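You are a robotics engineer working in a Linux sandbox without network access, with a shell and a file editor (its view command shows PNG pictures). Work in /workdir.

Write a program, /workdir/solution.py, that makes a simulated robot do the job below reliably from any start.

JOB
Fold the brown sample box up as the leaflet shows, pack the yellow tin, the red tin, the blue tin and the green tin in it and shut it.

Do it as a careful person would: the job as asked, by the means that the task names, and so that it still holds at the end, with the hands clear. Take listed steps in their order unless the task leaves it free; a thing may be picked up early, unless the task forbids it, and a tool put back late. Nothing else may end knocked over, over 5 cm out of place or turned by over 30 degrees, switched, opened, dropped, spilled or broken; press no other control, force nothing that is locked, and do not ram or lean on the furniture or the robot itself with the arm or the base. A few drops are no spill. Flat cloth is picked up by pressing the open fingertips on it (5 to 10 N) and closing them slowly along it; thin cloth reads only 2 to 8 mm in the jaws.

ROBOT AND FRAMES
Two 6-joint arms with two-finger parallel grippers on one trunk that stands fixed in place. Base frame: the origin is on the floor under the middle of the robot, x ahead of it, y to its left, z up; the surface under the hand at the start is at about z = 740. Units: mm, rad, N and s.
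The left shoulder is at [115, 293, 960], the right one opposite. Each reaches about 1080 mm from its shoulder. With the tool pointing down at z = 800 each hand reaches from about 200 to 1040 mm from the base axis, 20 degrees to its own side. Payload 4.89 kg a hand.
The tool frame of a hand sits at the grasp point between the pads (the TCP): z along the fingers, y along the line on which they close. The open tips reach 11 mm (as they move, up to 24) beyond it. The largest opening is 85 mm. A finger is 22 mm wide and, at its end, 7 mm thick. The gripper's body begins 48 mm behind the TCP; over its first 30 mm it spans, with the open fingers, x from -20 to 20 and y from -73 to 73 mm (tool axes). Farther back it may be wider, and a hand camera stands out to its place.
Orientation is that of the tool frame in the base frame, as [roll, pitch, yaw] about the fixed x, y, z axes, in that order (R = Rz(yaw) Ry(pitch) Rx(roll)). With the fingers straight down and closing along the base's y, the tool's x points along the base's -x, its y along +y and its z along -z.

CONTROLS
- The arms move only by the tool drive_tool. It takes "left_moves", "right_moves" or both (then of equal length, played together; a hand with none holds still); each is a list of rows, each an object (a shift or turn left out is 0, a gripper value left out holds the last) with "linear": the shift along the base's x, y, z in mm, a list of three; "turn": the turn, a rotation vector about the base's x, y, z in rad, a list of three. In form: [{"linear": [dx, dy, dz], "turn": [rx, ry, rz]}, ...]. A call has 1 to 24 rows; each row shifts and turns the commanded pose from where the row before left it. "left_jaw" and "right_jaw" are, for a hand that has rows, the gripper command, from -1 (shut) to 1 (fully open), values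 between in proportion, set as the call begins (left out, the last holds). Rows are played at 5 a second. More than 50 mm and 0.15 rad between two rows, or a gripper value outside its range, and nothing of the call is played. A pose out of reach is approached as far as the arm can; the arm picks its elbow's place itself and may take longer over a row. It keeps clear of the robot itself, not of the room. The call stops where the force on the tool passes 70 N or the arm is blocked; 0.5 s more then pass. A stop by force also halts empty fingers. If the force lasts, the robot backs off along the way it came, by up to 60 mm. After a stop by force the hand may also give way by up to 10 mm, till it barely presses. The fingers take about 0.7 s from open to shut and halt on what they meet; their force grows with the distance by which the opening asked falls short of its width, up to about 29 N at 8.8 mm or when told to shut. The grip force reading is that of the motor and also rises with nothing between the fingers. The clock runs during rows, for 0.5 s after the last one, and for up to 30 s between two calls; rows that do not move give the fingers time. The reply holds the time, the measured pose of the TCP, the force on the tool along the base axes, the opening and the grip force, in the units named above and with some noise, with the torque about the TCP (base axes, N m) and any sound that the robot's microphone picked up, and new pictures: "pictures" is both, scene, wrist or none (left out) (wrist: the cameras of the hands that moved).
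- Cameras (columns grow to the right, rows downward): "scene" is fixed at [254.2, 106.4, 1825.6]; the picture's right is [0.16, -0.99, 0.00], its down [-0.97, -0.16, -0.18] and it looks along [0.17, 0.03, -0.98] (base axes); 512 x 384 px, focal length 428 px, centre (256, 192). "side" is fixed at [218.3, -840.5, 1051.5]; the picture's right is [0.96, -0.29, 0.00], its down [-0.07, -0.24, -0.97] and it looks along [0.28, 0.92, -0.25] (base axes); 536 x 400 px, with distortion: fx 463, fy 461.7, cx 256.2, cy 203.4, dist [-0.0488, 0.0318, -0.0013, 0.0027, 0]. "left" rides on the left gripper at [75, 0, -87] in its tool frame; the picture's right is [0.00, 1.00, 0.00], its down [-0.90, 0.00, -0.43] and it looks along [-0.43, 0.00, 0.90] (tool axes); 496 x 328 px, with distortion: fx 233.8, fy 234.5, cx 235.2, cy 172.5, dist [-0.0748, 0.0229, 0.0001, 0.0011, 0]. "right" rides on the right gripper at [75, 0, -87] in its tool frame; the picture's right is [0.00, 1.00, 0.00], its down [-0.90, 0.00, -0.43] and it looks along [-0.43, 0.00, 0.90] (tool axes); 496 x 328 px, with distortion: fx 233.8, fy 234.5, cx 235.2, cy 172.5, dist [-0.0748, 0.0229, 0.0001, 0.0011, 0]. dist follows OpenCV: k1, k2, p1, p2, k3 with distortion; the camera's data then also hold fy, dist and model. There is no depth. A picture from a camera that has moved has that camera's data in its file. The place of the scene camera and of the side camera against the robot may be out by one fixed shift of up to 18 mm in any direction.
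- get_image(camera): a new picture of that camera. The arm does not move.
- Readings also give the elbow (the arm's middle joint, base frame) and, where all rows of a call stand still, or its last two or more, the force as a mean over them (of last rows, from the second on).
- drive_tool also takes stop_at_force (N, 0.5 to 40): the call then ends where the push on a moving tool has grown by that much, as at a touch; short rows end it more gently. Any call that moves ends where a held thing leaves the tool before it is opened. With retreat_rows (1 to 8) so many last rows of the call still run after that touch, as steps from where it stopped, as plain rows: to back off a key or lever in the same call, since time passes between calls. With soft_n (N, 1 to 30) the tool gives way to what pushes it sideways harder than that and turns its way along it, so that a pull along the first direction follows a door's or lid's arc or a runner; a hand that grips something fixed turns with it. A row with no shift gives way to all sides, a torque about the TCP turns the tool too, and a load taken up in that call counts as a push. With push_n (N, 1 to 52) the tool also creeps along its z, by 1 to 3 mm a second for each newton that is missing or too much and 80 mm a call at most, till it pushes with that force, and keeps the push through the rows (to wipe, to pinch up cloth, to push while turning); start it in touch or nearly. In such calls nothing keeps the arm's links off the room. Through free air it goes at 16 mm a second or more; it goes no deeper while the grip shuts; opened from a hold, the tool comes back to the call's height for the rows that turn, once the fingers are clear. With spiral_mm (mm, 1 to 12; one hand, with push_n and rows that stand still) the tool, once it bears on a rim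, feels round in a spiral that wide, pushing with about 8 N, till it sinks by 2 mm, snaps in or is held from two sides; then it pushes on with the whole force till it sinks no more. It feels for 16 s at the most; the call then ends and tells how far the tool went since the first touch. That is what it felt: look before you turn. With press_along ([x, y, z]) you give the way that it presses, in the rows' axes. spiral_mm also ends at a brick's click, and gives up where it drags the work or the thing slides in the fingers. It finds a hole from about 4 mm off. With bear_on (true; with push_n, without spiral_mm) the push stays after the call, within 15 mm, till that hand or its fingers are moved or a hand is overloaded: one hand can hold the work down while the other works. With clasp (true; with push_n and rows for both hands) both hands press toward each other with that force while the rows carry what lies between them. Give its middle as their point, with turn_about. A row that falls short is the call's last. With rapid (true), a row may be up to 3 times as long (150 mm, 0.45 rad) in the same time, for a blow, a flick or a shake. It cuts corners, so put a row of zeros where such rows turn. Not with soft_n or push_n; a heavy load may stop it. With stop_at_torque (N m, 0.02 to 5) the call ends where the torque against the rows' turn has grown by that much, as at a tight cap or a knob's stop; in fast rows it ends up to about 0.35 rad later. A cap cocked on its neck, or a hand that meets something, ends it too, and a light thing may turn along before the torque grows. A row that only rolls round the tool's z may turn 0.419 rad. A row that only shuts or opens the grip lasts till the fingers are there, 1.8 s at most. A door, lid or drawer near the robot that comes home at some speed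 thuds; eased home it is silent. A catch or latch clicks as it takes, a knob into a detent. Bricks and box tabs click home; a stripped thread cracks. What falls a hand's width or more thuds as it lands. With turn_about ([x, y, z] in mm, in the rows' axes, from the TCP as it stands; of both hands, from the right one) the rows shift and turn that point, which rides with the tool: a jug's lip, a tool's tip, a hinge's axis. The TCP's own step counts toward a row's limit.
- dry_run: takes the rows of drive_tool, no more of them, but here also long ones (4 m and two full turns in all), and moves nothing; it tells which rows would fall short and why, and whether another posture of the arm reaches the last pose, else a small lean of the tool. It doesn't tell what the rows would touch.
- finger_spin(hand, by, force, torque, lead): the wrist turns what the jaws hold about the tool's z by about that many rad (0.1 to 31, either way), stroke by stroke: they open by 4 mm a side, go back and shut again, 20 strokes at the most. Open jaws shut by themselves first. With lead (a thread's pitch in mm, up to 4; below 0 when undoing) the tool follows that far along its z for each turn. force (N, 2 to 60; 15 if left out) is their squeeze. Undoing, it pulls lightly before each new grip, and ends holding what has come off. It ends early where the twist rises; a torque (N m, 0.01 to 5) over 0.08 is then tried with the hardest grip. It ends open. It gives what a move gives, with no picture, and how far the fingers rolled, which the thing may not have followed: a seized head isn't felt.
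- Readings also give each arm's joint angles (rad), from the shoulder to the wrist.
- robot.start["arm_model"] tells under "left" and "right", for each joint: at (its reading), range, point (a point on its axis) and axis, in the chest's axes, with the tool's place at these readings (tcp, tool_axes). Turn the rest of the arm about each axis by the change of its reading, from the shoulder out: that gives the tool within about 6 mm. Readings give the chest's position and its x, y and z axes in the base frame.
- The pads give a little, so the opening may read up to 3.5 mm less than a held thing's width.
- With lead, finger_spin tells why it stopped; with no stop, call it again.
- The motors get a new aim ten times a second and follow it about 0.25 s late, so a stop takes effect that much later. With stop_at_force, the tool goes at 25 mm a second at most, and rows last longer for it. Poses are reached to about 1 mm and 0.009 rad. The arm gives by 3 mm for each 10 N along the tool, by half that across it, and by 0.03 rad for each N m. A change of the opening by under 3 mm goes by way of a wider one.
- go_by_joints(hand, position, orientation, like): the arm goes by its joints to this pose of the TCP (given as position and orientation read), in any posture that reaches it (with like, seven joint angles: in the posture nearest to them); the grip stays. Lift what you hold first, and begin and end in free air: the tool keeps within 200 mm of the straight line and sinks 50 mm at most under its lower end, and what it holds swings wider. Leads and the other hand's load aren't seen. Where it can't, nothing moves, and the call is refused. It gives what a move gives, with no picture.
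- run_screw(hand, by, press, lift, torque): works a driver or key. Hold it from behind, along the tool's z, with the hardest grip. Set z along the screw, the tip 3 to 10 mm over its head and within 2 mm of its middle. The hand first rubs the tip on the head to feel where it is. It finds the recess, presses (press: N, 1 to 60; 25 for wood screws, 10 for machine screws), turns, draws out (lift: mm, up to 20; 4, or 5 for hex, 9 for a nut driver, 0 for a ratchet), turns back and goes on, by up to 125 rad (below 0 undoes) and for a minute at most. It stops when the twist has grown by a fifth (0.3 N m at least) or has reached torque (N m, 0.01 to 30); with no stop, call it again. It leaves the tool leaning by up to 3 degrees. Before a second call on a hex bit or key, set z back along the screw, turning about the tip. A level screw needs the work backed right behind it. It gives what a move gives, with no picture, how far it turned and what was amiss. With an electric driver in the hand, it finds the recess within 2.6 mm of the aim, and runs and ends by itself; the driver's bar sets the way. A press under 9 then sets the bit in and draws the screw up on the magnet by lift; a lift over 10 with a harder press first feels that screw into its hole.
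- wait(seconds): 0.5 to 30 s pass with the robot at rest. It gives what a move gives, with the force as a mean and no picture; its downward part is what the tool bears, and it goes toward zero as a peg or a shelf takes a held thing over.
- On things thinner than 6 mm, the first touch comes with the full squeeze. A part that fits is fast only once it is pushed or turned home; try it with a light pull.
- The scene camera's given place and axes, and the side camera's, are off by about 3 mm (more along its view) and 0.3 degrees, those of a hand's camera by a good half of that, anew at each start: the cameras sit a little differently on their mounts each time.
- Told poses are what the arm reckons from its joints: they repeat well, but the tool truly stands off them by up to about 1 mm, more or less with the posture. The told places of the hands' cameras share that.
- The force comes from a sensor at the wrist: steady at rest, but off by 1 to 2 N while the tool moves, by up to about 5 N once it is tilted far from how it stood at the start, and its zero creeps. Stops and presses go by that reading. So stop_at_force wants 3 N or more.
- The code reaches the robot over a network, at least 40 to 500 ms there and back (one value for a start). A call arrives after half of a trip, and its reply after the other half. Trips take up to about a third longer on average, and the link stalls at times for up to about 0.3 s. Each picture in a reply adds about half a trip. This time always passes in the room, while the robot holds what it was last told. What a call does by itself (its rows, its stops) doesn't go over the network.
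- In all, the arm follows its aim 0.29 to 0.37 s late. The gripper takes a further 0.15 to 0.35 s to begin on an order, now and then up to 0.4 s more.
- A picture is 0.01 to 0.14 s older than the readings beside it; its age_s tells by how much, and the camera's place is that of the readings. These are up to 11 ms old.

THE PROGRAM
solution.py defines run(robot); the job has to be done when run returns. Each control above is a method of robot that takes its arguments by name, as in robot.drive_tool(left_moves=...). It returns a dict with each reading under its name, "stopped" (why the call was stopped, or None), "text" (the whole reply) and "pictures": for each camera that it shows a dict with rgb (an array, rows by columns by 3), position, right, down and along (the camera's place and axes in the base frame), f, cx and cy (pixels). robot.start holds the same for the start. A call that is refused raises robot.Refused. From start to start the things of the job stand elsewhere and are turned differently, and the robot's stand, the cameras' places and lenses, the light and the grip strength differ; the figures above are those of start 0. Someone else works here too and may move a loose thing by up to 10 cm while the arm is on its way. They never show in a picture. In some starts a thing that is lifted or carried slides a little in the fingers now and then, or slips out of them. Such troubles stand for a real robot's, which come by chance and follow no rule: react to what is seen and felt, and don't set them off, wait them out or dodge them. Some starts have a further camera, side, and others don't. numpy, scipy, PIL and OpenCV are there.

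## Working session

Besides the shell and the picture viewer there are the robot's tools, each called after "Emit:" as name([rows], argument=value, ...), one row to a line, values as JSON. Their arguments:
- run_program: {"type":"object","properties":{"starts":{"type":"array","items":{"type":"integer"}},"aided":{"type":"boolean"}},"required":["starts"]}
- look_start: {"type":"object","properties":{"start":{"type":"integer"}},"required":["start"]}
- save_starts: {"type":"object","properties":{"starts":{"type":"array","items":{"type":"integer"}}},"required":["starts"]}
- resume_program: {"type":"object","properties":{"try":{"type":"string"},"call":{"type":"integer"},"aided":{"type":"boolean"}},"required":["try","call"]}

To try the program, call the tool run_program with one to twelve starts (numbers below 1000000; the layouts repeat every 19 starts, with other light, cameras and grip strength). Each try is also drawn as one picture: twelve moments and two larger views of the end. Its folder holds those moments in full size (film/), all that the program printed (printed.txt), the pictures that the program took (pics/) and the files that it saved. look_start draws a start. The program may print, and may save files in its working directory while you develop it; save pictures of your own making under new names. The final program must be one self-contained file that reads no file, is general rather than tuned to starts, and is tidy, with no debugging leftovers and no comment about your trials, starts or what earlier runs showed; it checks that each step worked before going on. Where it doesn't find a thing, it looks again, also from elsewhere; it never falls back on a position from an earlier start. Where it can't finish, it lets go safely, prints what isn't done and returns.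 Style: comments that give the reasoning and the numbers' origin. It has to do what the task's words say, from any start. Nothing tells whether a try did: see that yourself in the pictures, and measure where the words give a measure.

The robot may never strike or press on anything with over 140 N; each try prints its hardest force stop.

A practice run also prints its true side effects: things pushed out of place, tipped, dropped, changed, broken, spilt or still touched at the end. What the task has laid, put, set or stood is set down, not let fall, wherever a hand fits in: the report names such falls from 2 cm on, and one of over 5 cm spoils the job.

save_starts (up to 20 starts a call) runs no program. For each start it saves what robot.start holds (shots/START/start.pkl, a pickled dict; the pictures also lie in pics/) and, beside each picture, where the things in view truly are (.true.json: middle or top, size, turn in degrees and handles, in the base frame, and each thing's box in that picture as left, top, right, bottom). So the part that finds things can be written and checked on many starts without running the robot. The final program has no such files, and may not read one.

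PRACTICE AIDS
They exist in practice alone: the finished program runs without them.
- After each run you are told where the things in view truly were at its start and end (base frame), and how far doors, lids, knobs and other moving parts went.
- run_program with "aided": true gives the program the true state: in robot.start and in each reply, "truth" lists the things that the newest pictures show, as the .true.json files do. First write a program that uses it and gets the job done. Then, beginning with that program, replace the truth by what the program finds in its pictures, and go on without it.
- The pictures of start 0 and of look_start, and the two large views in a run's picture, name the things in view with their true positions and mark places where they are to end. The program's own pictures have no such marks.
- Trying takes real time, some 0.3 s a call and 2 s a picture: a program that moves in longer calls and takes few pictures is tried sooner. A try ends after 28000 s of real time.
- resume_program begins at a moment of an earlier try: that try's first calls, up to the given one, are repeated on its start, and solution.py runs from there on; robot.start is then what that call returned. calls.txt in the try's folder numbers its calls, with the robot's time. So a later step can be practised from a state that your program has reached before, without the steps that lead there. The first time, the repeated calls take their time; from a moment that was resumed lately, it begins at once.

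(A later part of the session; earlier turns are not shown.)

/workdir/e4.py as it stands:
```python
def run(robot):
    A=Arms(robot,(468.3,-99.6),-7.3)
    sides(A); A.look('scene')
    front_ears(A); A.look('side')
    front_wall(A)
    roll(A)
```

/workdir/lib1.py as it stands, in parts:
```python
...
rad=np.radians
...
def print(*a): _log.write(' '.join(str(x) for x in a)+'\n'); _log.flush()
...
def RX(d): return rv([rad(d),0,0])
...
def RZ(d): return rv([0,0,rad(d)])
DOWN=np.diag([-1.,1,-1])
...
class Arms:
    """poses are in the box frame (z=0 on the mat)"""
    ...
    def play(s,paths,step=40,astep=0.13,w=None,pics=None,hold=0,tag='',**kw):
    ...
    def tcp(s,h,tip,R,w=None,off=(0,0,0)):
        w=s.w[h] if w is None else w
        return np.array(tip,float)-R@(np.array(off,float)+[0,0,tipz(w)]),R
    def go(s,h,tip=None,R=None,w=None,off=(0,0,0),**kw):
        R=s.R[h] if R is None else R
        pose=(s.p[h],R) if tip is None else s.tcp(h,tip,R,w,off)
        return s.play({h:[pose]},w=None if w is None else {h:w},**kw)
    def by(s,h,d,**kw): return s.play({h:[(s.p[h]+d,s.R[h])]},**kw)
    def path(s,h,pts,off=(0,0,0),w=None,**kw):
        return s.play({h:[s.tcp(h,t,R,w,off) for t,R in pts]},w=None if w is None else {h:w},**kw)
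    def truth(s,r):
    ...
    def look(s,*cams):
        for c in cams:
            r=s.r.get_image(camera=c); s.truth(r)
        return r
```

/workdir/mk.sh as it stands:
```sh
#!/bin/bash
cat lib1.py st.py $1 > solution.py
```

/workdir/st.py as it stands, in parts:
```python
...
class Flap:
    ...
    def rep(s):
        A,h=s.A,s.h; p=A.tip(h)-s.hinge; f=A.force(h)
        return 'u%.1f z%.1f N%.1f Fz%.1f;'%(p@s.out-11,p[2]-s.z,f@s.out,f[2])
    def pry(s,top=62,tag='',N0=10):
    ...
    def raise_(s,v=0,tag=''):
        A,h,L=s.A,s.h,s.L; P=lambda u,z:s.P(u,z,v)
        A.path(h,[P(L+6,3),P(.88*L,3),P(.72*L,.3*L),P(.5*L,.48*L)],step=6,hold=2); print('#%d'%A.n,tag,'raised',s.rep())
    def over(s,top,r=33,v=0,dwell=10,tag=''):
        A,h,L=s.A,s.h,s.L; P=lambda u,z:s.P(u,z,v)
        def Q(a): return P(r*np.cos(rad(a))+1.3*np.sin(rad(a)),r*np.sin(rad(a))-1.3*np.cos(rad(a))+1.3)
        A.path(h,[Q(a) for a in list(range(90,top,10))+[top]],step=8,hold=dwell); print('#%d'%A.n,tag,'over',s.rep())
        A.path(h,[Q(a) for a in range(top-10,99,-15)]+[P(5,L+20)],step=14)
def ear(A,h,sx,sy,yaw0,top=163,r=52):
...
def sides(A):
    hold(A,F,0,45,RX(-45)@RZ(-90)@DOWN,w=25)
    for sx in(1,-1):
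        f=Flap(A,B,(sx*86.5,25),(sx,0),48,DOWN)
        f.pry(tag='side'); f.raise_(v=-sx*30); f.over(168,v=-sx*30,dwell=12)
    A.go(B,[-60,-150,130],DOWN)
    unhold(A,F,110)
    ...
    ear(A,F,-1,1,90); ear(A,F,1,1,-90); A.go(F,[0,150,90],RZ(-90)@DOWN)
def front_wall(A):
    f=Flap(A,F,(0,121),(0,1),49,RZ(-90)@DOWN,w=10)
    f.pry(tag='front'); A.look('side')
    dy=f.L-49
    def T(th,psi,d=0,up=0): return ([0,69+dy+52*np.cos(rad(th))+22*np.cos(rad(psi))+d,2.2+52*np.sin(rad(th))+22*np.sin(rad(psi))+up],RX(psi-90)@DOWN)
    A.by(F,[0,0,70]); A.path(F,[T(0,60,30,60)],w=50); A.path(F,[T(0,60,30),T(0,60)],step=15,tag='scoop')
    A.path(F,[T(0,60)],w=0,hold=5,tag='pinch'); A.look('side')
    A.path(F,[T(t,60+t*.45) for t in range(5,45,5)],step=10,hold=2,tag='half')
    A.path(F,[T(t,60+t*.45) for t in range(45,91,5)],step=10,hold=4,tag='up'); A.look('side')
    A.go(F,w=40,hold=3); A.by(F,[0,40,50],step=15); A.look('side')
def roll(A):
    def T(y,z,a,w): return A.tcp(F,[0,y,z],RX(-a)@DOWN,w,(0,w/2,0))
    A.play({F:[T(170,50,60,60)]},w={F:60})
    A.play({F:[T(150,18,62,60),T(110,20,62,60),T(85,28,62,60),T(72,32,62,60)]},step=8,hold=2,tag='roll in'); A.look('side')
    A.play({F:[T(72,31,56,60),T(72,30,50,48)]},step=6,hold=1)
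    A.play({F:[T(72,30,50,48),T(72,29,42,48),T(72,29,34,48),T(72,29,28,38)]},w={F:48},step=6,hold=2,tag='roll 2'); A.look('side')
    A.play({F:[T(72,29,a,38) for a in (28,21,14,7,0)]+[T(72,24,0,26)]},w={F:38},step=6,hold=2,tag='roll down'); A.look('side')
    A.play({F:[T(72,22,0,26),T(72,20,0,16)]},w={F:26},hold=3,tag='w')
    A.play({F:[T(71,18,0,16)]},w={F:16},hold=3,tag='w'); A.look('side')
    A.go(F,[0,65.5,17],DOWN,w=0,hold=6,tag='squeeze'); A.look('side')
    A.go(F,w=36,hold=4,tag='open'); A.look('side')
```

```bash
cd /workdir; ./lg
```

```text
runs/017_start0
#11 side pry L47.6 z0.4 u47.8 z0.0 N6.2 Fz0.7; u47.6 z0.0 N9.7 Fz2.3; u43.4 z20.6 N9.2 Fz-0.3; u25.4 z41.4 N7.5 Fz5.7;
#13 raised u25.6 z23.3 N3.7 Fz0.3;
#14 over u-30.2 z14.8 N1.4 Fz11.8;
#21 side pry L47.8 z0.4 u47.8 z0.0 N11.1 Fz5.2; u43.3 z20.0 N10.4 Fz0.4; u24.4 z41.8 N8.9 Fz7.9;
#23 raised u25.3 z22.7 N3.3 Fz-0.2;
#24 over u-30.9 z13.4 N7.2 Fz13.0;
held thing left
 T: Rbe -36 Rs 86 Ls 85 Lfe -32 Rfe -36
#38 t86 ear pinched | l tip [-87.9 118.1 15.5] F [-1.8 0.6 0.] w0.0 o[0 2 28] 
#39 t90 ear 90 | l tip [-35.7 66.3 15.7] F [-1.4 1.4 0.] w0.0 o[-1 1 29] 
 M [-0.09, 0.09, 0.01]
#40 t95 ear top | l tip [-72.6 15.5 15.6] F [-1. 0.5 0.] w0.0 o[-1 1 28] 
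 M [0.04, 0.1, 0.0]
 T: Rfe -37 Rs 82 Ls 85 Rbe -36 Lbe -32
#46 t107 ear pinched | l tip [86.8 117.8 16.1] F [-1.8 0.9 -0.6] w0.0 o[0 1 28] 
#47 t111 ear 90 | l tip [34.9 65.5 16.4] F [-1. 0.9 -0.3] w0.0 o[0 1 29] 
 M [0.0, 0.13, 0.02]
#48 t115 ear top | l tip [71.7 16.5 16.1] F [-1.5 -0.4 0.] w0.0 o[-1 1 29] 
 M [0.15, 0.05, 0.02]
 T: box [1.7 -0.2 1.] dyaw 0 tilt 0; Rs 82 Lfe -32 Ls 81 Rbe -36 Lbe -32
 T: box [1.7 -0.2 1.] dyaw 0 tilt 0; Rs 82 Ls 81 Rbe -36 Lbe -32 Rfe -37
#58 front pry L48.1 z0.9 u48.1 z0.1 N8.6 Fz2.2; u44.2 z21.1 N11.9 Fz1.6; u24.0 z41.6 N6.8 Fz4.4;
 T: box [1.9 -1.2 1.] dyaw 0 tilt 0; IW 15 WT 8 Rs 82 Ls 81 Rbe -36 Lbe -32 Lfe -32
#62 t146 scoop | l tip [1.8 131.9 21.1] F [1. 1.5 -0.7] w49.9 o[-1 -1 28] 
#63 t147 pinch | l tip [2. 129.6 21.2] F [1.9 -4.8 -0.3] w2.9 o[-1 -2 28] 
 T: box [1.9 -1.2 1.] dyaw 0 tilt 0; IW 35 WT 19 FW 5 Rs 82 Ls 81 Rbe -36 Lbe -32 Lfe -32 Rfe -37
#64 t150 half | l tip [1.9 112.2 55.5] F [0.3 0.2 -3.6] w2.9 o[-1 -1 30] 
#65 t154 up | l tip [2.1 65.8 75.6] F [3.7 4.4 -4.] w2.9 o[-1 -1 30] 
 T: box [1.9 -1.2 4.] dyaw 0 tilt 2; IW 7 WT 6 BW 2 FW 86 Rs 84 Ls 83 Rbe -36 Lbe -32 Lfe -49
 T: box [1.9 -1.2 1.] dyaw 0 tilt 0; IW 16 Rs 83 Ls 82 Rbe -36 Lbe -32 WT 9 FW 44
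#69 t166 roll in | l tip [2.2 59.3 59.1] F [2.9 2.6 -0.6] w60.8 o[-1 -1 28] 
 T: box [1.9 -1.2 2.] dyaw 0 tilt 0; WT 21 IW 31 FW 83 Rs 82 Ls 81 Rbe -36 Lbe -32 Lfe -38 Rfe -42
#71 t171 roll 2 | l tip [2.1 56.4 39.9] F [2.4 -0.1 2.9] w48.6 o[-1 -1 28] 
 T: box [1.9 -1.2 1.] dyaw 0 tilt 0; WT 64 IW 41 FW 80 Rs 83 Ls 82 Rbe -36 Lbe -32 Lfe -38 Rfe -42
#72 t174 roll down | l tip [2. 58.8 26.3] F [-0.1 0.5 3.] w38.4 o[-1 -1 28] 
 T: box [1.9 -1.2 1.] dyaw 0 tilt 0; WT 101 IW 38 FW 79 Rs 83 Ls 82 Rbe -36 Lbe -32 Lfe -38 Rfe -43
#73 t176 w | l tip [2.1 64.7 20.8] F [1.4 0.7 1.5] w26.9 o[-1 -2 28] 
#74 t178 w | l tip [2. 64.2 20.4] F [-0.6 3.9 7.] w22.7 o[-1 -2 28] 
 T: box [1.9 -1.2 1.] dyaw 0 tilt 0; WT 120 IW 39 FW 81 Rs 83 Ls 82 Rbe -36 Lbe -32 Lfe -38 Rfe -43
#75 t180 squeeze | l tip [1.9 64.2 20.4] F [0.5 -0.5 8.6] w22.4 o[-1 -1 28] 
 T: box [1.9 -1.2 1.] dyaw 0 tilt 0; WT 119 IW 40 FW 81 Rs 83 Ls 82 Rbe -36 Lbe -32 Lfe -39 Rfe -43
#76 t183 open | l tip [1.8 63.8 22.7] F [-1.7 -0.4 -0.4] w37.1 o[-1 -1 28] 
 T: box [1.9 -1.2 1.] dyaw 0 tilt 0; WT 115 IW 32 FW 72 Rs 83 Ls 83 Rbe -36 Lfe -35 Lbe -32 Rfe -37
```

```bash
cd /workdir
python - <<'E'
s=open('st.py').read()
s=s.replace("f.over(168,v=-sx*30,dwell=12)","f.over(142,v=-sx*30,dwell=12)")
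a=s.index('def front_wall'); b=s.index('def roll')
s=s[:a]+'''def front_wall(A):
    f=Flap(A,F,(0,122.5),(0,1),47.5,RZ(-90)@DOWN,w=10)
    f.pry(tag='front'); f.raise_(); f.over(148,dwell=3); A.look('side')
    dy=f.L-47.5
    def T(th,psi,r=22): return ([0,69+dy+54.5*np.cos(rad(th))+r*np.cos(rad(psi)),2.2+54.5*np.sin(rad(th))+r*np.sin(rad(psi))],RX(psi-90)@DOWN)
    A.path(F,[T(0,80,70)],w=44); A.path(F,[T(0,80)],step=20)
    A.path(F,[T(0,80)],w=0,hold=4,tag='pinch')
    A.path(F,[T(t,80+t*.5) for t in range(5,90,6)],step=10,hold=4,tag='up'); A.look('side')
    A.path(F,[T(t,124) for t in range(80,45,-8)],step=10)
    A.path(F,[T(48,124),T(48,124),T(48,124),T(48,124,75)],w=40,step=20); A.look('side')
'''+s[b:]
s=s.replace("A.play({F:[T(170,50,60,60)]},w={F:60})","A.play({F:[T(150,120,20,60),T(170,50,60,60)]},w={F:60})")
open('st.py','w').write(s)
E
./mk.sh e4.py
```

```text
(no output)
```

Emit:
run_program(starts=[0], aided=true)

```text
start 0: the program ran to its end; ended at 189 s after 90 calls; force stops 0; side effects: sample box is still touched; sample box roll is still touched; sample box inner is still touched; picture: runs/018_start0/film.png
truly, at the start (base frame, mm): brown sample box middle [468.0, -100.0, 741.0], turned 173.0 degrees; yellow tin middle [343.0, 262.0, 754.0], turned -122.0 degrees; brown sample box inside top [468.0, -101.0, 743.0], turned 173.0 degrees; red tin middle [413.0, 264.0, 754.0], turned -108.0 degrees; blue tin middle [478.0, 234.0, 754.0], turned -94.0 degrees; green tin middle [548.0, 235.0, 754.0], turned -80.0 degrees; brown sample box left front ear middle [590.0, -19.0, 741.0], turned to -0.0 degrees (shut 90.0, open 0.0); brown sample box front wall middle [480.0, -7.0, 741.0], turned to -0.0 degrees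 (shut 90.0, open 0.0); brown sample box wall top middle [483.0, 20.0, 741.0], turned to -0.0 degrees (shut 90.0, open 0.0); brown sample box left side middle [578.0, -113.0, 741.0], turned to 0.0 degrees (shut 90.0, open 0.0); brown sample box inner wall middle [487.0, 47.0, 741.0], turned to 0.0 degrees (shut 90.0, open 0.0); sample box leaflet middle [805.0, -105.0, 873.0], turned -83.0 degrees; brown sample box left back ear middle [566.0, -205.0, 741.0], turned to 0.0 degrees (shut 90.0, open 0.0); brown sample box right front ear middle [370.0, 9.0, 741.0], turned to -0.0 degrees (shut 90.0, open 0.0); brown sample box back wall middle [457.0, -192.0, 741.0], turned to -0.0 degrees (shut 90.0, open 0.0); brown sample box right side middle [358.0, -86.0, 741.0], turned to 0.0 degrees (shut 90.0, open 0.0)
truly, at the end (base frame, mm): brown sample box middle [470.0, -100.0, 741.0], turned 173.0 degrees; yellow tin middle [343.0, 262.0, 754.0], turned -122.0 degrees; brown sample box inside top [469.0, -102.0, 743.0], turned 173.0 degrees; red tin middle [413.0, 264.0, 754.0], turned -108.0 degrees; blue tin middle [478.0, 234.0, 754.0], turned -94.0 degrees; green tin middle [548.0, 235.0, 754.0], turned -80.0 degrees; brown sample box inner wall middle [477.0, -37.0, 789.0], turned to 109.2 degrees (shut 90.0, open 0.0); brown sample box front wall middle [479.0, -23.0, 764.0], turned to 69.2 degrees (shut 90.0, open 0.0); brown sample box back wall middle [458.0, -193.0, 741.0], turned to 0.3 degrees (shut 90.0, open 0.0); brown sample box right front ear middle [421.0, -27.0, 766.0], turned to 88.3 degrees (shut 90.0, open 0.0); brown sample box left front ear middle [535.0, -41.0, 766.0], turned to 88.3 degrees (shut 90.0, open 0.0); brown sample box right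 back ear middle [372.0, -182.0, 765.0], turned to -0.8 degrees (shut 90.0, open 0.0); brown sample box left back ear middle [545.0, -203.0, 765.0], turned to -0.9 degrees (shut 90.0, open 0.0); brown sample box right side middle [384.0, -90.0, 766.0], turned to 89.7 degrees (shut 90.0, open 0.0); brown sample box left side middle [555.0, -111.0, 766.0], turned to 89.7 degrees (shut 90.0, open 0.0); brown sample box lid middle [448.0, -280.0, 742.0], turned to -0.2 degrees (shut 90.0, open 0.0)
truly, parts that move: brown sample box left front ear turns from 90 (shut) to 0 (open) degrees: -0 at the start, -3.6 to 160.5 on the way, 88.3 at the end; brown sample box front wall turns from 90 (shut) to 0 (open) degrees: -0 at the start, -0.1 to 86.7 on the way, 69.2 at the end; brown sample box wall top turns from 90 (shut) to 0 (open) degrees: -0 at the start, -0 to 21 on the way, 11.7 at the end; brown sample box left side turns from 90 (shut) to 0 (open) degrees: 0 at the start, 0 to 136.2 on the way, 89.7 at the end; brown sample box inner wall turns from 90 (shut) to 0 (open) degrees: 0 at the start, 0 to 132 on the way, 109.2 at the end; brown sample box left back ear turns from 90 (shut) to 0 (open) degrees: 0 at the start, -3.6 to 0 on the way, -0.9 at the end; brown sample box right front ear turns from 90 (shut) to 0 (open) degrees: -0 at the start, -6.1 to 161.1 on the way, 88.3 at the end; brown sample box back wall turns from 90 (shut) to 0 (open) degrees: -0 at the start, -0 to 0.7 on the way, 0.3 at the end
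```

```bash
cd /workdir; ./lg
```

```text
runs/018_start0
#11 side pry L47.6 z0.4 u47.7 z-0.1 N5.7 Fz0.6; u47.6 z0.0 N9.6 Fz-0.2; u43.3 z20.5 N8.8 Fz-0.6; u25.5 z41.4 N7.4 Fz5.5;
#13 raised u25.5 z23.6 N3.6 Fz-0.1;
#14 over u-23.8 z25.4 N3.1 Fz5.0;
#21 side pry L48.0 z0.2 u48.0 z0.3 N9.1 Fz4.6; u43.2 z20.5 N11.3 Fz0.5; u24.5 z41.9 N9.5 Fz7.4;
#23 raised u25.7 z23.1 N4.3 Fz0.5;
#24 over u-23.7 z24.1 N6.0 Fz5.2;
 T: Rbe -1 Rfe -1 Lfe -1 Rs 76 Ls 76
#37 t86 ear pinched | l tip [-86.5 118.9 16.1] F [1.8 0.8 -0.5] w3.2 o[-2 0 28] 
#38 t90 ear 90 | l tip [-32.6 65.9 17.] F [6.3 -0.1 -0.2] w3.2 o[-3 0 29] 
 M [-0.07, -0.21, 0.11]
#39 t94 ear top | l tip [-69. 15.2 16.4] F [8.1 -3.7 0.3] w3.5 o[-3 1 29] 
 M [-0.04, -0.26, 0.4]
 T: Rfe 86 Rbe -1 Lbe -1 Rs 76 Ls 76
#45 t107 ear pinched | l tip [87.1 118.6 16.3] F [-0.3 1.9 -0.4] w2.9 o[-2 1 28] 
#46 t111 ear 90 | l tip [35.5 66.5 16.3] F [-0.4 2.1 -0.4] w2.9 o[-3 1 28] 
 M [0.02, 0.09, 0.05]
#47 t115 ear top | l tip [71. 17.3 16.5] F [-6.4 4.8 2.2] w3.5 o[-2 0 28] 
 M [0.22, 0.17, -0.59]
 T: Lfe 86 Rbe -1 Lbe -1 Rs 76 Ls 76 Rfe 86
 T: Rbe -1 Lbe -1 Rs 76 Ls 76 Rfe 86
#58 front pry L47.4 z0.6 u47.5 z0.2 N7.9 Fz2.1; u47.4 z0.2 N12.3 Fz2.5; u43.8 z20.6 N13.1 Fz1.2; u23.9 z41.3 N6.9 Fz5.7;
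#60 raised u25.8 z23.8 N5.8 Fz2.7;
#61 over u-26.2 z20.6 N3.3 Fz1.3;
 T: IW 69 WT 8 Rbe -1 Lbe -1 Rs 76 Ls 76 Rfe 86 Lfe 86
#65 t155 pinch | l tip [0.5 126.8 23.3] F [0. -3.2 0.6] w3.2 o[-2 -3 28] 
#66 t159 up | l tip [0.7 59.4 73.4] F [0.6 3. -3.6] w3.2 o[-2 -2 28] 
 T: IW 32 WT 6 FW 87 Rfe 89 Lfe 89 Rbe -1 Lbe -1 Rs 76 Ls 76
 T: IW 68 Rbe -1 WT 7 Lbe -1 Rs 76 FW 44 Ls 76 Rfe 89 Lfe 89
#70 t172 roll in | l tip [-0.1 60.1 58.3] F [0.2 3.4 -1.3] w60.5 o[-1 -2 28] 
 T: WT 8 IW 69 FW 81 Rfe 89 Lfe 89 Rbe -1 Lbe -1 Rs 76 Ls 76
#72 t176 roll 2 | l tip [0.3 57.8 40.4] F [2. 0.4 1.9] w49.9 o[-1 -3 28] 
 T: box [1.9 -1.2 1.] dyaw 0 tilt 0; IW 91 WT 7 FW 69 Rfe 86 Lfe 87 Rbe -1 Lbe -1 Rs 76 Ls 76
#73 t179 roll down | l tip [0.7 59.4 29.6] F [-0.1 -1.6 8.1] w46.7 o[-1 -2 28] 
 T: box [1.9 -1.2 1.] dyaw 0 tilt 0; IW 102 WT 9 FW 74 Rfe 95 Lfe 96 Rbe -1 Lbe -1 Rs 85 Ls 85
#74 t182 w | l tip [0.6 64.7 27.5] F [0.4 -0.6 11.7] w46.7 o[-1 -3 27] 
#75 t183 w | l tip [0.8 64. 25.4] F [-1.3 -0.3 10.9] w46.4 o[-1 -3 27] 
 T: box [1.7 -0.2 1.] dyaw 0 tilt 0; IW 109 WT 12 FW 69 Rfe 88 Lfe 88 Rbe -1 Lbe -1 Rs 90 Ls 90
#76 t186 squeeze | l tip [0.8 63.9 24.9] F [1.7 -7.7 10.8] w46.4 o[-1 -2 28] 
 T: box [1.7 -0.2 1.] dyaw 0 tilt 0; IW 109 WT 12 FW 69 Rfe 88 Lfe 88 Rbe -1 Lbe -1 Rs 90 Ls 90
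#77 t188 open | l tip [0.8 64. 25.] F [1.4 -1.2 -0.6] w46.4 o[-1 -2 28] 
 T: box [1.7 -0.2 1.] dyaw 0 tilt 0; IW 109 WT 12 FW 69 Rfe 88 Lfe 88 Rbe -1 Lbe -1 Rs 90 Ls 90
```

```bash
cd /workdir
sed -n 62,67p runs/018_start0/calls.txt
python - <<'E'
s=open('st.py').read()
a=s.index('def front_wall')
s=s[:a]+'''def front_wall(A,skip=False):
    f=Flap(A,F,(0,122.5),(0,1),47.5,RZ(-90)@DOWN,w=10)
    if not skip: f.pry(tag='front'); f.raise_()
    f.over(120,dwell=3); A.look('side')
    dy=f.L-47.5
    def T(th,psi,r=22): return ([0,69+dy+54.5*np.cos(rad(th))+r*np.cos(rad(psi)),2.2+54.5*np.sin(rad(th))+r*np.sin(rad(psi))],RX(psi-90)@DOWN)
    A.path(F,[T(0,66,70)],w=44); A.path(F,[T(0,66)],step=20)
    A.path(F,[T(0,66)],w=0,hold=4,tag='pinch')
    A.path(F,[T(t,66+t*.58) for t in range(5,90,6)],step=10,hold=4,tag='up'); A.look('side')
    A.path(F,[T(t,112) for t in range(80,45,-8)],step=10)
    A.path(F,[T(48,112),T(48,112),T(48,112),T(48,112,75)],w=40,step=20); A.look('side')
def roll(A):
    def T(y,z,a,w): return A.tcp(F,[0,y,z],RX(-a)@DOWN,w,(0,w/2,0))
    A.play({F:[T(150,120,20,60),T(170,50,60,60)]},w={F:60})
    A.play({F:[T(150,18,60,60),T(110,20,60,60),T(85,28,60,60),T(70,33,60,60)]},step=8,hold=2,tag='roll in'); A.look('side')
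    A.play({F:[T(70,33,58,32)]},step=8)
    A.play({F:[T(70,33,58,32)]},w={F:32},hold=3,tag='w32'); A.look('side')
    A.play({F:[T(70,33,a,32) for a in (51,44,37,30)]},step=6,hold=2,tag='roll 2'); A.look('side')
    A.play({F:[T(70,33,a,32) for a in (23,15,7,0)]},step=6,hold=2,tag='roll down'); A.look('side')
    A.play({F:[T(70,28,0,20)]},w={F:20},hold=3,tag='w'); A.look('side')
    A.go(F,[0,65.5,22],DOWN,w=0,hold=6,tag='squeeze'); A.look('side')
    A.by(F,[0,0,-8],step=3,hold=2,tag='down'); A.look('side')
    A.go(F,w=30,hold=4,tag='open'); A.look('side')
'''
open('st.py','w').write(s)
E
cat > e5.py <<'E'
def run(robot):
    A=Arms(robot,(468.3,-99.6),-7.3)
    front_wall(A,True); roll(A)
E
./mk.sh e5.py
```

```text
62 137.6 s drive_tool
63 139.9 s drive_tool
64 142.9 s drive_tool
65 146.2 s drive_tool
66 148.1 s drive_tool
67 148.3 s get_image
```

Emit:
resume_program(try="018_start0", call=64, aided=true)

```text
start 0: the program ran to its end; ended at 192 s after 30 calls; force stops 0; side effects: sample box is still touched; sample box inner is still touched; picture: runs/019_start0/film.png
truly, at the start (base frame, mm): brown sample box middle [468.0, -100.0, 741.0], turned 173.0 degrees; yellow tin middle [343.0, 262.0, 754.0], turned -122.0 degrees; brown sample box inside top [468.0, -101.0, 743.0], turned 173.0 degrees; red tin middle [413.0, 264.0, 754.0], turned -108.0 degrees; blue tin middle [478.0, 234.0, 754.0], turned -94.0 degrees; green tin middle [548.0, 235.0, 754.0], turned -80.0 degrees; brown sample box left front ear middle [590.0, -19.0, 741.0], turned to -0.0 degrees (shut 90.0, open 0.0); brown sample box front wall middle [480.0, -7.0, 741.0], turned to -0.0 degrees (shut 90.0, open 0.0); brown sample box wall top middle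 [483.0, 20.0, 741.0], turned to -0.0 degrees (shut 90.0, open 0.0); brown sample box left side middle [578.0, -113.0, 741.0], turned to 0.0 degrees (shut 90.0, open 0.0); brown sample box inner wall middle [487.0, 47.0, 741.0], turned to 0.0 degrees (shut 90.0, open 0.0); sample box leaflet middle [805.0, -105.0, 873.0], turned -83.0 degrees; brown sample box left back ear middle [566.0, -205.0, 741.0], turned to 0.0 degrees (shut 90.0, open 0.0); brown sample box right front ear middle [370.0, 9.0, 741.0], turned to -0.0 degrees (shut 90.0, open 0.0); brown sample box back wall middle [457.0, -192.0, 741.0], turned to -0.0 degrees (shut 90.0, open 0.0); brown sample box right side middle [358.0, -86.0, 741.0], turned to 0.0 degrees (shut 90.0, open 0.0)
truly, at the end (base frame, mm): brown sample box middle [470.0, -100.0, 741.0], turned 173.0 degrees; yellow tin middle [343.0, 262.0, 754.0], turned -122.0 degrees; brown sample box inside top [469.0, -102.0, 743.0], turned 173.0 degrees; red tin middle [413.0, 264.0, 754.0], turned -108.0 degrees; blue tin middle [478.0, 234.0, 754.0], turned -94.0 degrees; green tin middle [548.0, 235.0, 754.0], turned -80.0 degrees; brown sample box wall top middle [478.0, -33.0, 792.0], turned to 46.7 degrees (shut 90.0, open 0.0); brown sample box inner wall middle [476.0, -45.0, 773.0], turned to 109.0 degrees (shut 90.0, open 0.0); brown sample box front wall middle [478.0, -31.0, 766.0], turned to 88.8 degrees (shut 90.0, open 0.0); brown sample box back wall middle [458.0, -193.0, 742.0], turned to 0.4 degrees (shut 90.0, open 0.0); brown sample box left front ear middle [536.0, -42.0, 767.0], turned to 89.5 degrees (shut 90.0, open 0.0); brown sample box right front ear middle [420.0, -27.0, 767.0], turned to 89.5 degrees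 (shut 90.0, open 0.0); brown sample box right back ear middle [371.0, -181.0, 765.0], turned to -0.8 degrees (shut 90.0, open 0.0); brown sample box left back ear middle [546.0, -203.0, 765.0], turned to -0.9 degrees (shut 90.0, open 0.0); brown sample box right side middle [383.0, -89.0, 766.0], turned to 87.4 degrees (shut 90.0, open 0.0); brown sample box left side middle [557.0, -111.0, 766.0], turned to 87.4 degrees (shut 90.0, open 0.0)
truly, parts that move: brown sample box left front ear turns from 90 (shut) to 0 (open) degrees: -0 at the start, -3.6 to 160.5 on the way, 89.5 at the end; brown sample box front wall turns from 90 (shut) to 0 (open) degrees: -0 at the start, -0.1 to 91.8 on the way, 88.8 at the end; brown sample box wall top turns from 90 (shut) to 0 (open) degrees: -0 at the start, -0 to 58.9 on the way, 46.7 at the end; brown sample box left side turns from 90 (shut) to 0 (open) degrees: 0 at the start, 0 to 136.2 on the way, 87.4 at the end; brown sample box inner wall turns from 90 (shut) to 0 (open) degrees: 0 at the start, 0 to 120.7 on the way, 109 at the end; brown sample box left back ear turns from 90 (shut) to 0 (open) degrees: 0 at the start, -3.6 to 0 on the way, -0.9 at the end; brown sample box right front ear turns from 90 (shut) to 0 (open) degrees: -0 at the start, -6.1 to 161.1 on the way, 89.5 at the end; brown sample box back wall turns from 90 (shut) to 0 (open) degrees: -0 at the start, -0 to 0.9 on the way, 0.4 at the end
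```

```bash
cd /workdir; ./lg
```

```text
runs/019_start0
#1 over u-15.6 z30.5 N5.0 Fz1.2;
 T: IW 52 WT 8 Rbe -1 Lbe -1 Rs 76 Ls 76 Rfe 86 Lfe 86
#5 t154 pinch | l tip [-0.3 130.8 21.7] F [3.3 -1.8 0.4] w3.2 o[-3 -2 29] 
#6 t159 up | l tip [-0.3 59. 74.7] F [2.4 2.5 -4.4] w3.2 o[-3 -2 30] 
 T: box [0.7 -0.3 2.] dyaw 0 tilt 1; IW 23 BW 1 WT 5 FW 89 Rfe 89 Lfe 89 Rbe -1 Lbe -1 Rs 76 Ls 76
 T: BW 1 IW 52 Rbe -1 WT 8 Lbe -1 Rs 76 Ls 76 FW 45 Rfe 89 Lfe 89
#10 t171 roll in | l tip [-0. 55. 58.2] F [2.8 3.3 -2.5] w60.8 o[-1 -2 29] 
 T: WT 8 IW 52 FW 89 Rfe 89 Lfe 90 Rbe -1 Lbe -1 Rs 76 Ls 76
#12 t174 w32 | l tip [0. 61.6 46.9] F [1.7 3.2 0.6] w33.9 o[-2 -2 29] 
 T: WT 10 FW 88 IW 71 Rfe 92 Lfe 93 Rbe -1 Lbe -1 Rs 76 Ls 76
held thing left
#14 t177 roll 2 | l tip [0.6 56.4 48.2] F [-2.5 4. 17.4] w34.6 o[-3 -2 32] 
 T: WT 14 IW 78 FW 92 Rfe 97 Lfe 98 Rbe -1 Lbe -1 Rs 79 Ls 79
#15 t180 roll down | l tip [0.9 53.6 38.6] F [-2.8 4.6 15.8] w38.4 o[0 -2 29] 
 T: WT 16 IW 107 FW 91 Rfe 91 Lfe 91 Rbe -1 Lbe -1 Rs 83 Ls 83
#16 t183 w | l tip [1.1 55.9 37.] F [-3.4 -5.7 21.7] w34.6 o[-1 -1 28] 
 T: box [1.7 -0.2 1.] dyaw 0 tilt 0; WT 22 IW 114 FW 89 Rfe 90 Lfe 90 Rbe -1 Lbe -1 Rs 84 Ls 84
#17 t186 squeeze | l tip [1.3 58.6 32.6] F [-5.3 -14.4 24.5] w29.1 o[-1 1 28] 
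 T: box [1.7 -0.2 1.] dyaw 0 tilt 0; WT 44 IW 118 FW 90 Rfe 90 Lfe 90 Rbe -1 Lbe -1 Rs 87 Ls 87
#18 t188 down | l tip [1.8 65.3 23.3] F [-1.9 4. 24.8] w9.3 o[-1 0 29] 
 T: box [1.7 -0.2 1.] dyaw 0 tilt 0; WT 59 IW 120 FW 91 Lfe 90 Rfe 90 Rbe -1 Lbe -1 Rs 88 Ls 88
#19 t191 open | l tip [1.8 65.1 24.9] F [1.2 -1.9 2.5] w30.4 o[-2 0 30] 
 T: box [1.7 -0.2 1.] dyaw 0 tilt 0; WT 47 IW 109 FW 89 Lfe 90 Rfe 90 Rbe -1 Lbe -1 Rs 87 Ls 87
```

```bash
cd /workdir
python - <<'E'
s=open('st.py').read()
s=s.replace("def over(s,top,r=33,v=0,dwell=10,tag=''):","def over(s,top,r=33,v=0,dwell=10,tag='',wait=0):")
s=s.replace("step=8,hold=dwell); print('#%d'%A.n,tag,'over',s.rep())","step=8,hold=dwell); print('#%d'%A.n,tag,'over',s.rep())\n        if wait: A.look('side'); A.last=A.r.wait(seconds=wait); print('waited',s.rep())")
s=s.replace("f.over(142,v=-sx*30,dwell=12)","f.over(148,v=-sx*30,dwell=2,wait=20 if sx>0 else 10)")
s=s.replace("f.over(120,dwell=3)","f.over(108,dwell=3)").replace("T(0,66","T(0,62").replace("66+t*.58","62+t*.58").replace(",112",",108")
open('st.py','w').write(s)
s=open('lib1.py').read()
s=s.replace("r=s.r.get_image(camera=c); s.truth(r)","r=s.r.get_image(camera=c); s.truth(r); s.n+=1")
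open('lib1.py','w').write(s)
E
sed -i "s/A.last=A.r.wait(seconds=wait);/A.last=A.r.wait(seconds=wait); A.n+=1;/" st.py
./mk.sh e4.py
```

```text
(no output)
```

Emit:
run_program(starts=[0], aided=true)

```text
start 0: the program ran to its end; ended at 216 s after 98 calls; force stops 0; side effects: sample box is still touched; sample box inner is still touched; picture: runs/020_start0/film.png
truly, at the start (base frame, mm): brown sample box middle [468.0, -100.0, 741.0], turned 173.0 degrees; yellow tin middle [343.0, 262.0, 754.0], turned -122.0 degrees; brown sample box inside top [468.0, -101.0, 743.0], turned 173.0 degrees; red tin middle [413.0, 264.0, 754.0], turned -108.0 degrees; blue tin middle [478.0, 234.0, 754.0], turned -94.0 degrees; green tin middle [548.0, 235.0, 754.0], turned -80.0 degrees; brown sample box left front ear middle [590.0, -19.0, 741.0], turned to -0.0 degrees (shut 90.0, open 0.0); brown sample box front wall middle [480.0, -7.0, 741.0], turned to -0.0 degrees (shut 90.0, open 0.0); brown sample box wall top middle [483.0, 20.0, 741.0], turned to -0.0 degrees (shut 90.0, open 0.0); brown sample box left side middle [578.0, -113.0, 741.0], turned to 0.0 degrees (shut 90.0, open 0.0); brown sample box inner wall middle [487.0, 47.0, 741.0], turned to 0.0 degrees (shut 90.0, open 0.0); sample box leaflet middle [805.0, -105.0, 873.0], turned -83.0 degrees; brown sample box left back ear middle [566.0, -205.0, 741.0], turned to 0.0 degrees (shut 90.0, open 0.0); brown sample box right front ear middle [370.0, 9.0, 741.0], turned to -0.0 degrees (shut 90.0, open 0.0); brown sample box back wall middle [457.0, -192.0, 741.0], turned to -0.0 degrees (shut 90.0, open 0.0); brown sample box right side middle [358.0, -86.0, 741.0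], turned to 0.0 degrees (shut 90.0, open 0.0)
truly, at the end (base frame, mm): brown sample box middle [469.0, -100.0, 741.0], turned 173.0 degrees; yellow tin middle [343.0, 262.0, 754.0], turned -122.0 degrees; brown sample box inside top [469.0, -102.0, 743.0], turned 173.0 degrees; red tin middle [413.0, 264.0, 754.0], turned -108.0 degrees; blue tin middle [478.0, 234.0, 754.0], turned -94.0 degrees; green tin middle [548.0, 235.0, 754.0], turned -80.0 degrees; brown sample box inner wall middle [476.0, -45.0, 773.0], turned to 110.4 degrees (shut 90.0, open 0.0); brown sample box front wall middle [477.0, -31.0, 766.0], turned to 88.8 degrees (shut 90.0, open 0.0); brown sample box back wall middle [458.0, -193.0, 742.0], turned to 0.3 degrees (shut 90.0, open 0.0); brown sample box left front ear middle [535.0, -42.0, 767.0], turned to 89.5 degrees (shut 90.0, open 0.0); brown sample box right front ear middle [419.0, -28.0, 767.0], turned to 89.5 degrees (shut 90.0, open 0.0); brown sample box left back ear middle [545.0, -203.0, 765.0], turned to -0.7 degrees (shut 90.0, open 0.0); brown sample box right back ear middle [369.0, -181.0, 765.0], turned to -5.4 degrees (shut 90.0, open 0.0); brown sample box right side middle [382.0, -90.0, 766.0], turned to 87.7 degrees (shut 90.0, open 0.0); brown sample box left side middle [556.0, -111.0, 766.0], turned to 87.7 degrees (shut 90.0, open 0.0); brown sample box lid middle [448.0, -280.0, 742.0], turned to -0.3 degrees (shut 90.0, open 0.0)
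truly, parts that move: brown sample box left front ear turns from 90 (shut) to 0 (open) degrees: -0 at the start, -11.7 to 160.2 on the way, 89.5 at the end; brown sample box front wall turns from 90 (shut) to 0 (open) degrees: -0 at the start, -0.1 to 90.7 on the way, 88.8 at the end; brown sample box wall top turns from 90 (shut) to 0 (open) degrees: -0 at the start, -0 to 59 on the way, 46.9 at the end; brown sample box left side turns from 90 (shut) to 0 (open) degrees: 0 at the start, 0 to 140.1 on the way, 87.7 at the end; brown sample box inner wall turns from 90 (shut) to 0 (open) degrees: 0 at the start, 0 to 123.7 on the way, 110.4 at the end; brown sample box left back ear turns from 90 (shut) to 0 (open) degrees: 0 at the start, -11.6 to 0 on the way, -0.7 at the end; brown sample box right front ear turns from 90 (shut) to 0 (open) degrees: -0 at the start, -17.2 to 161.1 on the way, 89.5 at the end; brown sample box back wall turns from 90 (shut) to 0 (open) degrees: -0 at the start, -0 to 1.2 on the way, 0.3 at the end
```

```bash
cd /workdir; ./lg | grep -v '^ M'
```

```text
runs/020_start0
#11 side pry L47.8 z0.4 u47.8 z-0.1 N5.7 Fz1.0; u47.8 z0.1 N9.8 Fz0.1; u43.3 z21.1 N9.2 Fz0.1; u25.5 z41.4 N7.3 Fz5.7;
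#13 raised u25.6 z23.1 N4.1 Fz0.1;
#14 over u-24.2 z23.6 N5.6 Fz7.4;
 T: Ls 139 Lfe -9 Lbe -9
waited u-24.7 z23.1 N4.9 Fz6.7;
#23 side pry L48.0 z0.4 u48.0 z0.1 N9.1 Fz4.6; u43.4 z19.8 N10.1 Fz-0.6; u24.2 z41.9 N8.5 Fz6.9;
#25 raised u24.7 z22.7 N3.7 Fz-0.5;
#26 over u-24.7 z22.2 N7.2 Fz8.3;
 T: Rs 141 Rfe -14 Rbe -14 Lfe -1 Ls 84 Lbe -1
waited u-25.6 z21.9 N5.4 Fz6.8;
held thing left
 T: Rbe -6 Lfe -1 Rfe -6 Rs 84 Ls 84
#43 t114 ear pinched | l tip [-86.3 118.6 15.4] F [2.1 0.3 -0.1] w3.2 o[-2 1 28] 
#44 t117 ear 90 | l tip [-32.6 66. 16.6] F [6.5 -2. -0.6] w3.2 o[-3 1 29] 
#45 t122 ear top | l tip [-69.2 15.1 16.] F [6.6 -6.9 -0.1] w3.5 o[-3 3 29] 
 T: Rfe 86 Rbe -6 Lbe -1 Rs 85 Ls 84
#52 t135 ear pinched | l tip [86.7 118. 15.5] F [-0.2 -0.2 -0.1] w2.9 o[-3 3 28] 
#53 t138 ear 90 | l tip [35.3 66.5 15.4] F [2.4 0.2 0.1] w2.9 o[-3 3 29] 
#54 t143 ear top | l tip [70.3 17.4 15.7] F [-3.4 4.9 0.3] w3.5 o[-3 1 28] 
 T: Lfe 86 Rbe -6 Lbe -1 Rs 85 Ls 84 Rfe 86
 T: Rbe -6 Lbe -1 Rs 85 Ls 84 Rfe 86
#66 front pry L47.6 z0.8 u47.6 z0.1 N9.5 Fz3.4; u43.6 z21.1 N14.5 Fz1.5; u23.0 z40.8 N6.3 Fz3.3;
#68 raised u25.2 z24.8 N6.5 Fz3.7;
#69 over u-8.1 z33.9 N5.4 Fz2.0;
 T: box [0.9 -1.3 1.] dyaw 0 tilt 0; IW 40 WT 8 Rbe -6 Rs 85 Ls 84 Rfe 86 Lfe 86
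#74 t180 pinch | l tip [1.7 132.2 22.3] F [2.6 -0.2 0.5] w2.9 o[-1 -2 28] 
#75 t185 up | l tip [1.7 61.1 76.8] F [2.8 3.5 -3.8] w3.2 o[-2 -1 29] 
 T: box [0.7 -0.3 3.] dyaw 0 tilt 1; IW 20 BW 1 WT 6 FW 87 Lfe 89 Rfe 89 Rbe -6 Rs 84 Ls 83
 T: BW 1 IW 40 Rbe -6 WT 9 Rs 84 Ls 83 FW 44 Lfe 89 Rfe 89
#81 t197 roll in | l tip [1.3 54.7 59.4] F [2.6 3.4 -1.8] w60.8 o[-2 -1 28] 
 T: WT 10 IW 41 FW 89 Lfe 89 Rfe 89 Rbe -6 Rs 84 Ls 83
#84 t200 w32 | l tip [1. 60.9 48.3] F [2.4 2.1 0.7] w33.6 o[-2 -1 28] 
 T: WT 14 IW 60 FW 89 Lfe 89 Rfe 89 Rbe -6 Rs 84 Ls 83
held thing left
#87 t203 roll 2 | l tip [1.1 55.7 42.2] F [2.4 1.1 4.5] w32.6 o[-1 -1 28] 
 T: WT 22 IW 83 FW 91 Lfe 92 Rfe 93 Rbe -6 Rs 84 Ls 83
#89 t206 roll down | l tip [0.6 52.9 34.] F [0.7 0.8 4.5] w32.6 o[-2 -1 28] 
 T: WT 20 IW 108 FW 91 Rfe 91 Lfe 91 Rbe -6 Rs 84 Ls 84
#91 t208 w | l tip [0.9 57.6 31.5] F [-1.1 -3.3 10.2] w25.0 o[-1 -1 28] 
 T: WT 25 IW 117 FW 90 Rfe 90 Lfe 90 Rbe -6 Rs 85 Ls 85
#93 t211 squeeze | l tip [0.9 63.9 22.7] F [-0.6 -2.7 3.] w11.5 o[-1 -1 28] 
 T: WT 51 IW 124 FW 91 Rfe 90 Lfe 90 Rbe -6 Rs 87 Ls 87
#95 t213 down | l tip [0.8 65.2 21.3] F [-5.3 5.1 21.2] w9.3 o[-1 -1 27] 
 T: WT 59 IW 120 FW 90 Rfe 90 Lfe 90 Rbe -6 Rs 88 Ls 88
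#97 t216 open | l tip [0.9 64.5 22.3] F [0.8 -1.1 1.9] w30.4 o[-1 0 28] 
 T: WT 47 IW 110 FW 89 Lfe 90 Rfe 90 Rbe -5 Rs 88 Ls 88
```

```bash
cd /workdir
python - <<'E'
s=open('st.py').read()
a=s.index('def front_wall')
s=s[:a]+'''def front_wall(A):
    f=Flap(A,F,(0,121),(0,1),49,RZ(-90)@DOWN,w=10)
    f.pry(top=50,tag='front'); A.look('side')
    dy=f.L-49
    def T(th,psi,d=0,up=0): return ([0,69+dy+52*np.cos(rad(th))+22*np.cos(rad(psi))+d,2.2+52*np.sin(rad(th))+22*np.sin(rad(psi))+up],RX(psi-90)@DOWN)
    A.by(F,[0,0,50]); A.path(F,[T(0,45,32,50)],w=30); A.path(F,[T(0,45,32),T(0,45)],step=15,tag='scoop')
    A.path(F,[T(0,45)],w=0,hold=4,tag='pinch'); A.look('side')
    A.path(F,[T(t,45+t*.65) for t in range(5,90,6)],step=10,hold=4,tag='up'); A.look('side')
    A.path(F,[T(t,t+18) for t in range(80,45,-8)],step=10)
    A.path(F,[T(48,66)]*3+[T(48,66,18,42)],w=40,step=20); A.look('side')
def roll(A):
    def T(y,z,a,w): return A.tcp(F,[0,y,z],RX(-a)@DOWN,w,(0,w/2,0))
    A.play({F:[T(190,100,35,60),T(190,50,60,60)]},w={F:60})
    A.play({F:[T(165,14,60,60),T(120,14,60,60),T(85,26,60,60),T(70,33,60,60)]},step=8,hold=2,tag='roll in'); A.look('side')
    A.play({F:[T(70,33,58,46)]},step=8)
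    A.play({F:[T(70,33,58,46),T(70,33,52,46),T(70,33,46,34)]},w={F:46},hold=2,tag='w46'); A.look('side')
    A.play({F:[T(70,32,a,34) for a in (44,37,30,23)]},w={F:34},step=6,hold=2,tag='roll 2'); A.look('side')
    A.play({F:[T(70,30,a,34) for a in (15,7,0)]+[T(70,22,0,34)]},step=6,hold=2,tag='roll down'); A.look('side')
    A.play({F:[T(70,20,0,26),T(70,15,0,24)]},w={F:24},hold=3,tag='w'); A.look('side')
    A.go(F,[0,65.5,13],DOWN,w=0,hold=6,tag='squeeze'); A.look('side')
    A.by(F,[0,0,-5],step=3,hold=2,tag='down'); A.look('side')
    A.go(F,w=30,hold=4,tag='open'); A.look('side')
'''
open('st.py','w').write(s)
E
cat > e5.py <<'E'
def run(robot):
    A=Arms(robot,(469.3,-99.8),-7.3)
    front_wall(A); roll(A)
E
./mk.sh e5.py; sed -n 56,60p runs/020_start0/calls.txt
```

```text
56 147.2 s drive_tool
57 149.3 s drive_tool
58 149.5 s get_image
59 152.7 s drive_tool
60 152.8 s get_image
```

Emit:
resume_program(try="020_start0", call=59, aided=true)

```text
start 0: the program ran to its end; ended at 210 s after 36 calls; force stops 0; side effects: sample box is still touched; picture: runs/021_start0/film.png
truly, at the start (base frame, mm): brown sample box middle [468.0, -100.0, 741.0], turned 173.0 degrees; yellow tin middle [343.0, 262.0, 754.0], turned -122.0 degrees; brown sample box inside top [468.0, -101.0, 743.0], turned 173.0 degrees; red tin middle [413.0, 264.0, 754.0], turned -108.0 degrees; blue tin middle [478.0, 234.0, 754.0], turned -94.0 degrees; green tin middle [548.0, 235.0, 754.0], turned -80.0 degrees; brown sample box left front ear middle [590.0, -19.0, 741.0], turned to -0.0 degrees (shut 90.0, open 0.0); brown sample box front wall middle [480.0, -7.0, 741.0], turned to -0.0 degrees (shut 90.0, open 0.0); brown sample box wall top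 middle [483.0, 20.0, 741.0], turned to -0.0 degrees (shut 90.0, open 0.0); brown sample box left side middle [578.0, -113.0, 741.0], turned to 0.0 degrees (shut 90.0, open 0.0); brown sample box inner wall middle [487.0, 47.0, 741.0], turned to 0.0 degrees (shut 90.0, open 0.0); sample box leaflet middle [805.0, -105.0, 873.0], turned -83.0 degrees; brown sample box left back ear middle [566.0, -205.0, 741.0], turned to 0.0 degrees (shut 90.0, open 0.0); brown sample box right front ear middle [370.0, 9.0, 741.0], turned to -0.0 degrees (shut 90.0, open 0.0); brown sample box back wall middle [457.0, -192.0, 741.0], turned to -0.0 degrees (shut 90.0, open 0.0); brown sample box right side middle [358.0, -86.0, 741.0], turned to 0.0 degrees (shut 90.0, open 0.0)
truly, at the end (base frame, mm): brown sample box middle [469.0, -99.0, 741.0], turned 173.0 degrees; yellow tin middle [343.0, 262.0, 754.0], turned -122.0 degrees; brown sample box inside top [469.0, -101.0, 743.0], turned 173.0 degrees; red tin middle [413.0, 264.0, 754.0], turned -108.0 degrees; blue tin middle [478.0, 234.0, 754.0], turned -94.0 degrees; green tin middle [548.0, 235.0, 754.0], turned -80.0 degrees; brown sample box wall top middle [477.0, -34.0, 790.0], turned to 76.9 degrees (shut 90.0, open 0.0); brown sample box inner wall middle [477.0, -38.0, 767.0], turned to 102.0 degrees (shut 90.0, open 0.0); brown sample box front wall middle [478.0, -31.0, 766.0], turned to 89.6 degrees (shut 90.0, open 0.0); brown sample box back wall middle [458.0, -192.0, 742.0], turned to 0.4 degrees (shut 90.0, open 0.0); brown sample box left front ear middle [535.0, -41.0, 766.0], turned to 89.6 degrees (shut 90.0, open 0.0); brown sample box right front ear middle [420.0, -27.0, 766.0], turned to 89.6 degrees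 (shut 90.0, open 0.0); brown sample box left back ear middle [545.0, -202.0, 765.0], turned to -0.7 degrees (shut 90.0, open 0.0); brown sample box right back ear middle [369.0, -181.0, 765.0], turned to -5.5 degrees (shut 90.0, open 0.0); brown sample box right side middle [383.0, -89.0, 766.0], turned to 88.6 degrees (shut 90.0, open 0.0); brown sample box left side middle [556.0, -110.0, 766.0], turned to 88.6 degrees (shut 90.0, open 0.0)
truly, parts that move: brown sample box left front ear turns from 90 (shut) to 0 (open) degrees: -0 at the start, -11.7 to 160.2 on the way, 89.6 at the end; brown sample box front wall turns from 90 (shut) to 0 (open) degrees: -0 at the start, -0.1 to 91.2 on the way, 89.6 at the end; brown sample box wall top turns from 90 (shut) to 0 (open) degrees: -0 at the start, -0 to 97.5 on the way, 76.9 at the end; brown sample box left side turns from 90 (shut) to 0 (open) degrees: 0 at the start, 0 to 140.1 on the way, 88.6 at the end; brown sample box inner wall turns from 90 (shut) to 0 (open) degrees: 0 at the start, 0 to 102.1 on the way, 102 at the end; brown sample box left back ear turns from 90 (shut) to 0 (open) degrees: 0 at the start, -11.6 to 0 on the way, -0.7 at the end; brown sample box right front ear turns from 90 (shut) to 0 (open) degrees: -0 at the start, -17.2 to 161.1 on the way, 89.6 at the end; brown sample box back wall turns from 90 (shut) to 0 (open) degrees: -0 at the start, -0 to 1.2 on the way, 0.4 at the end
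```

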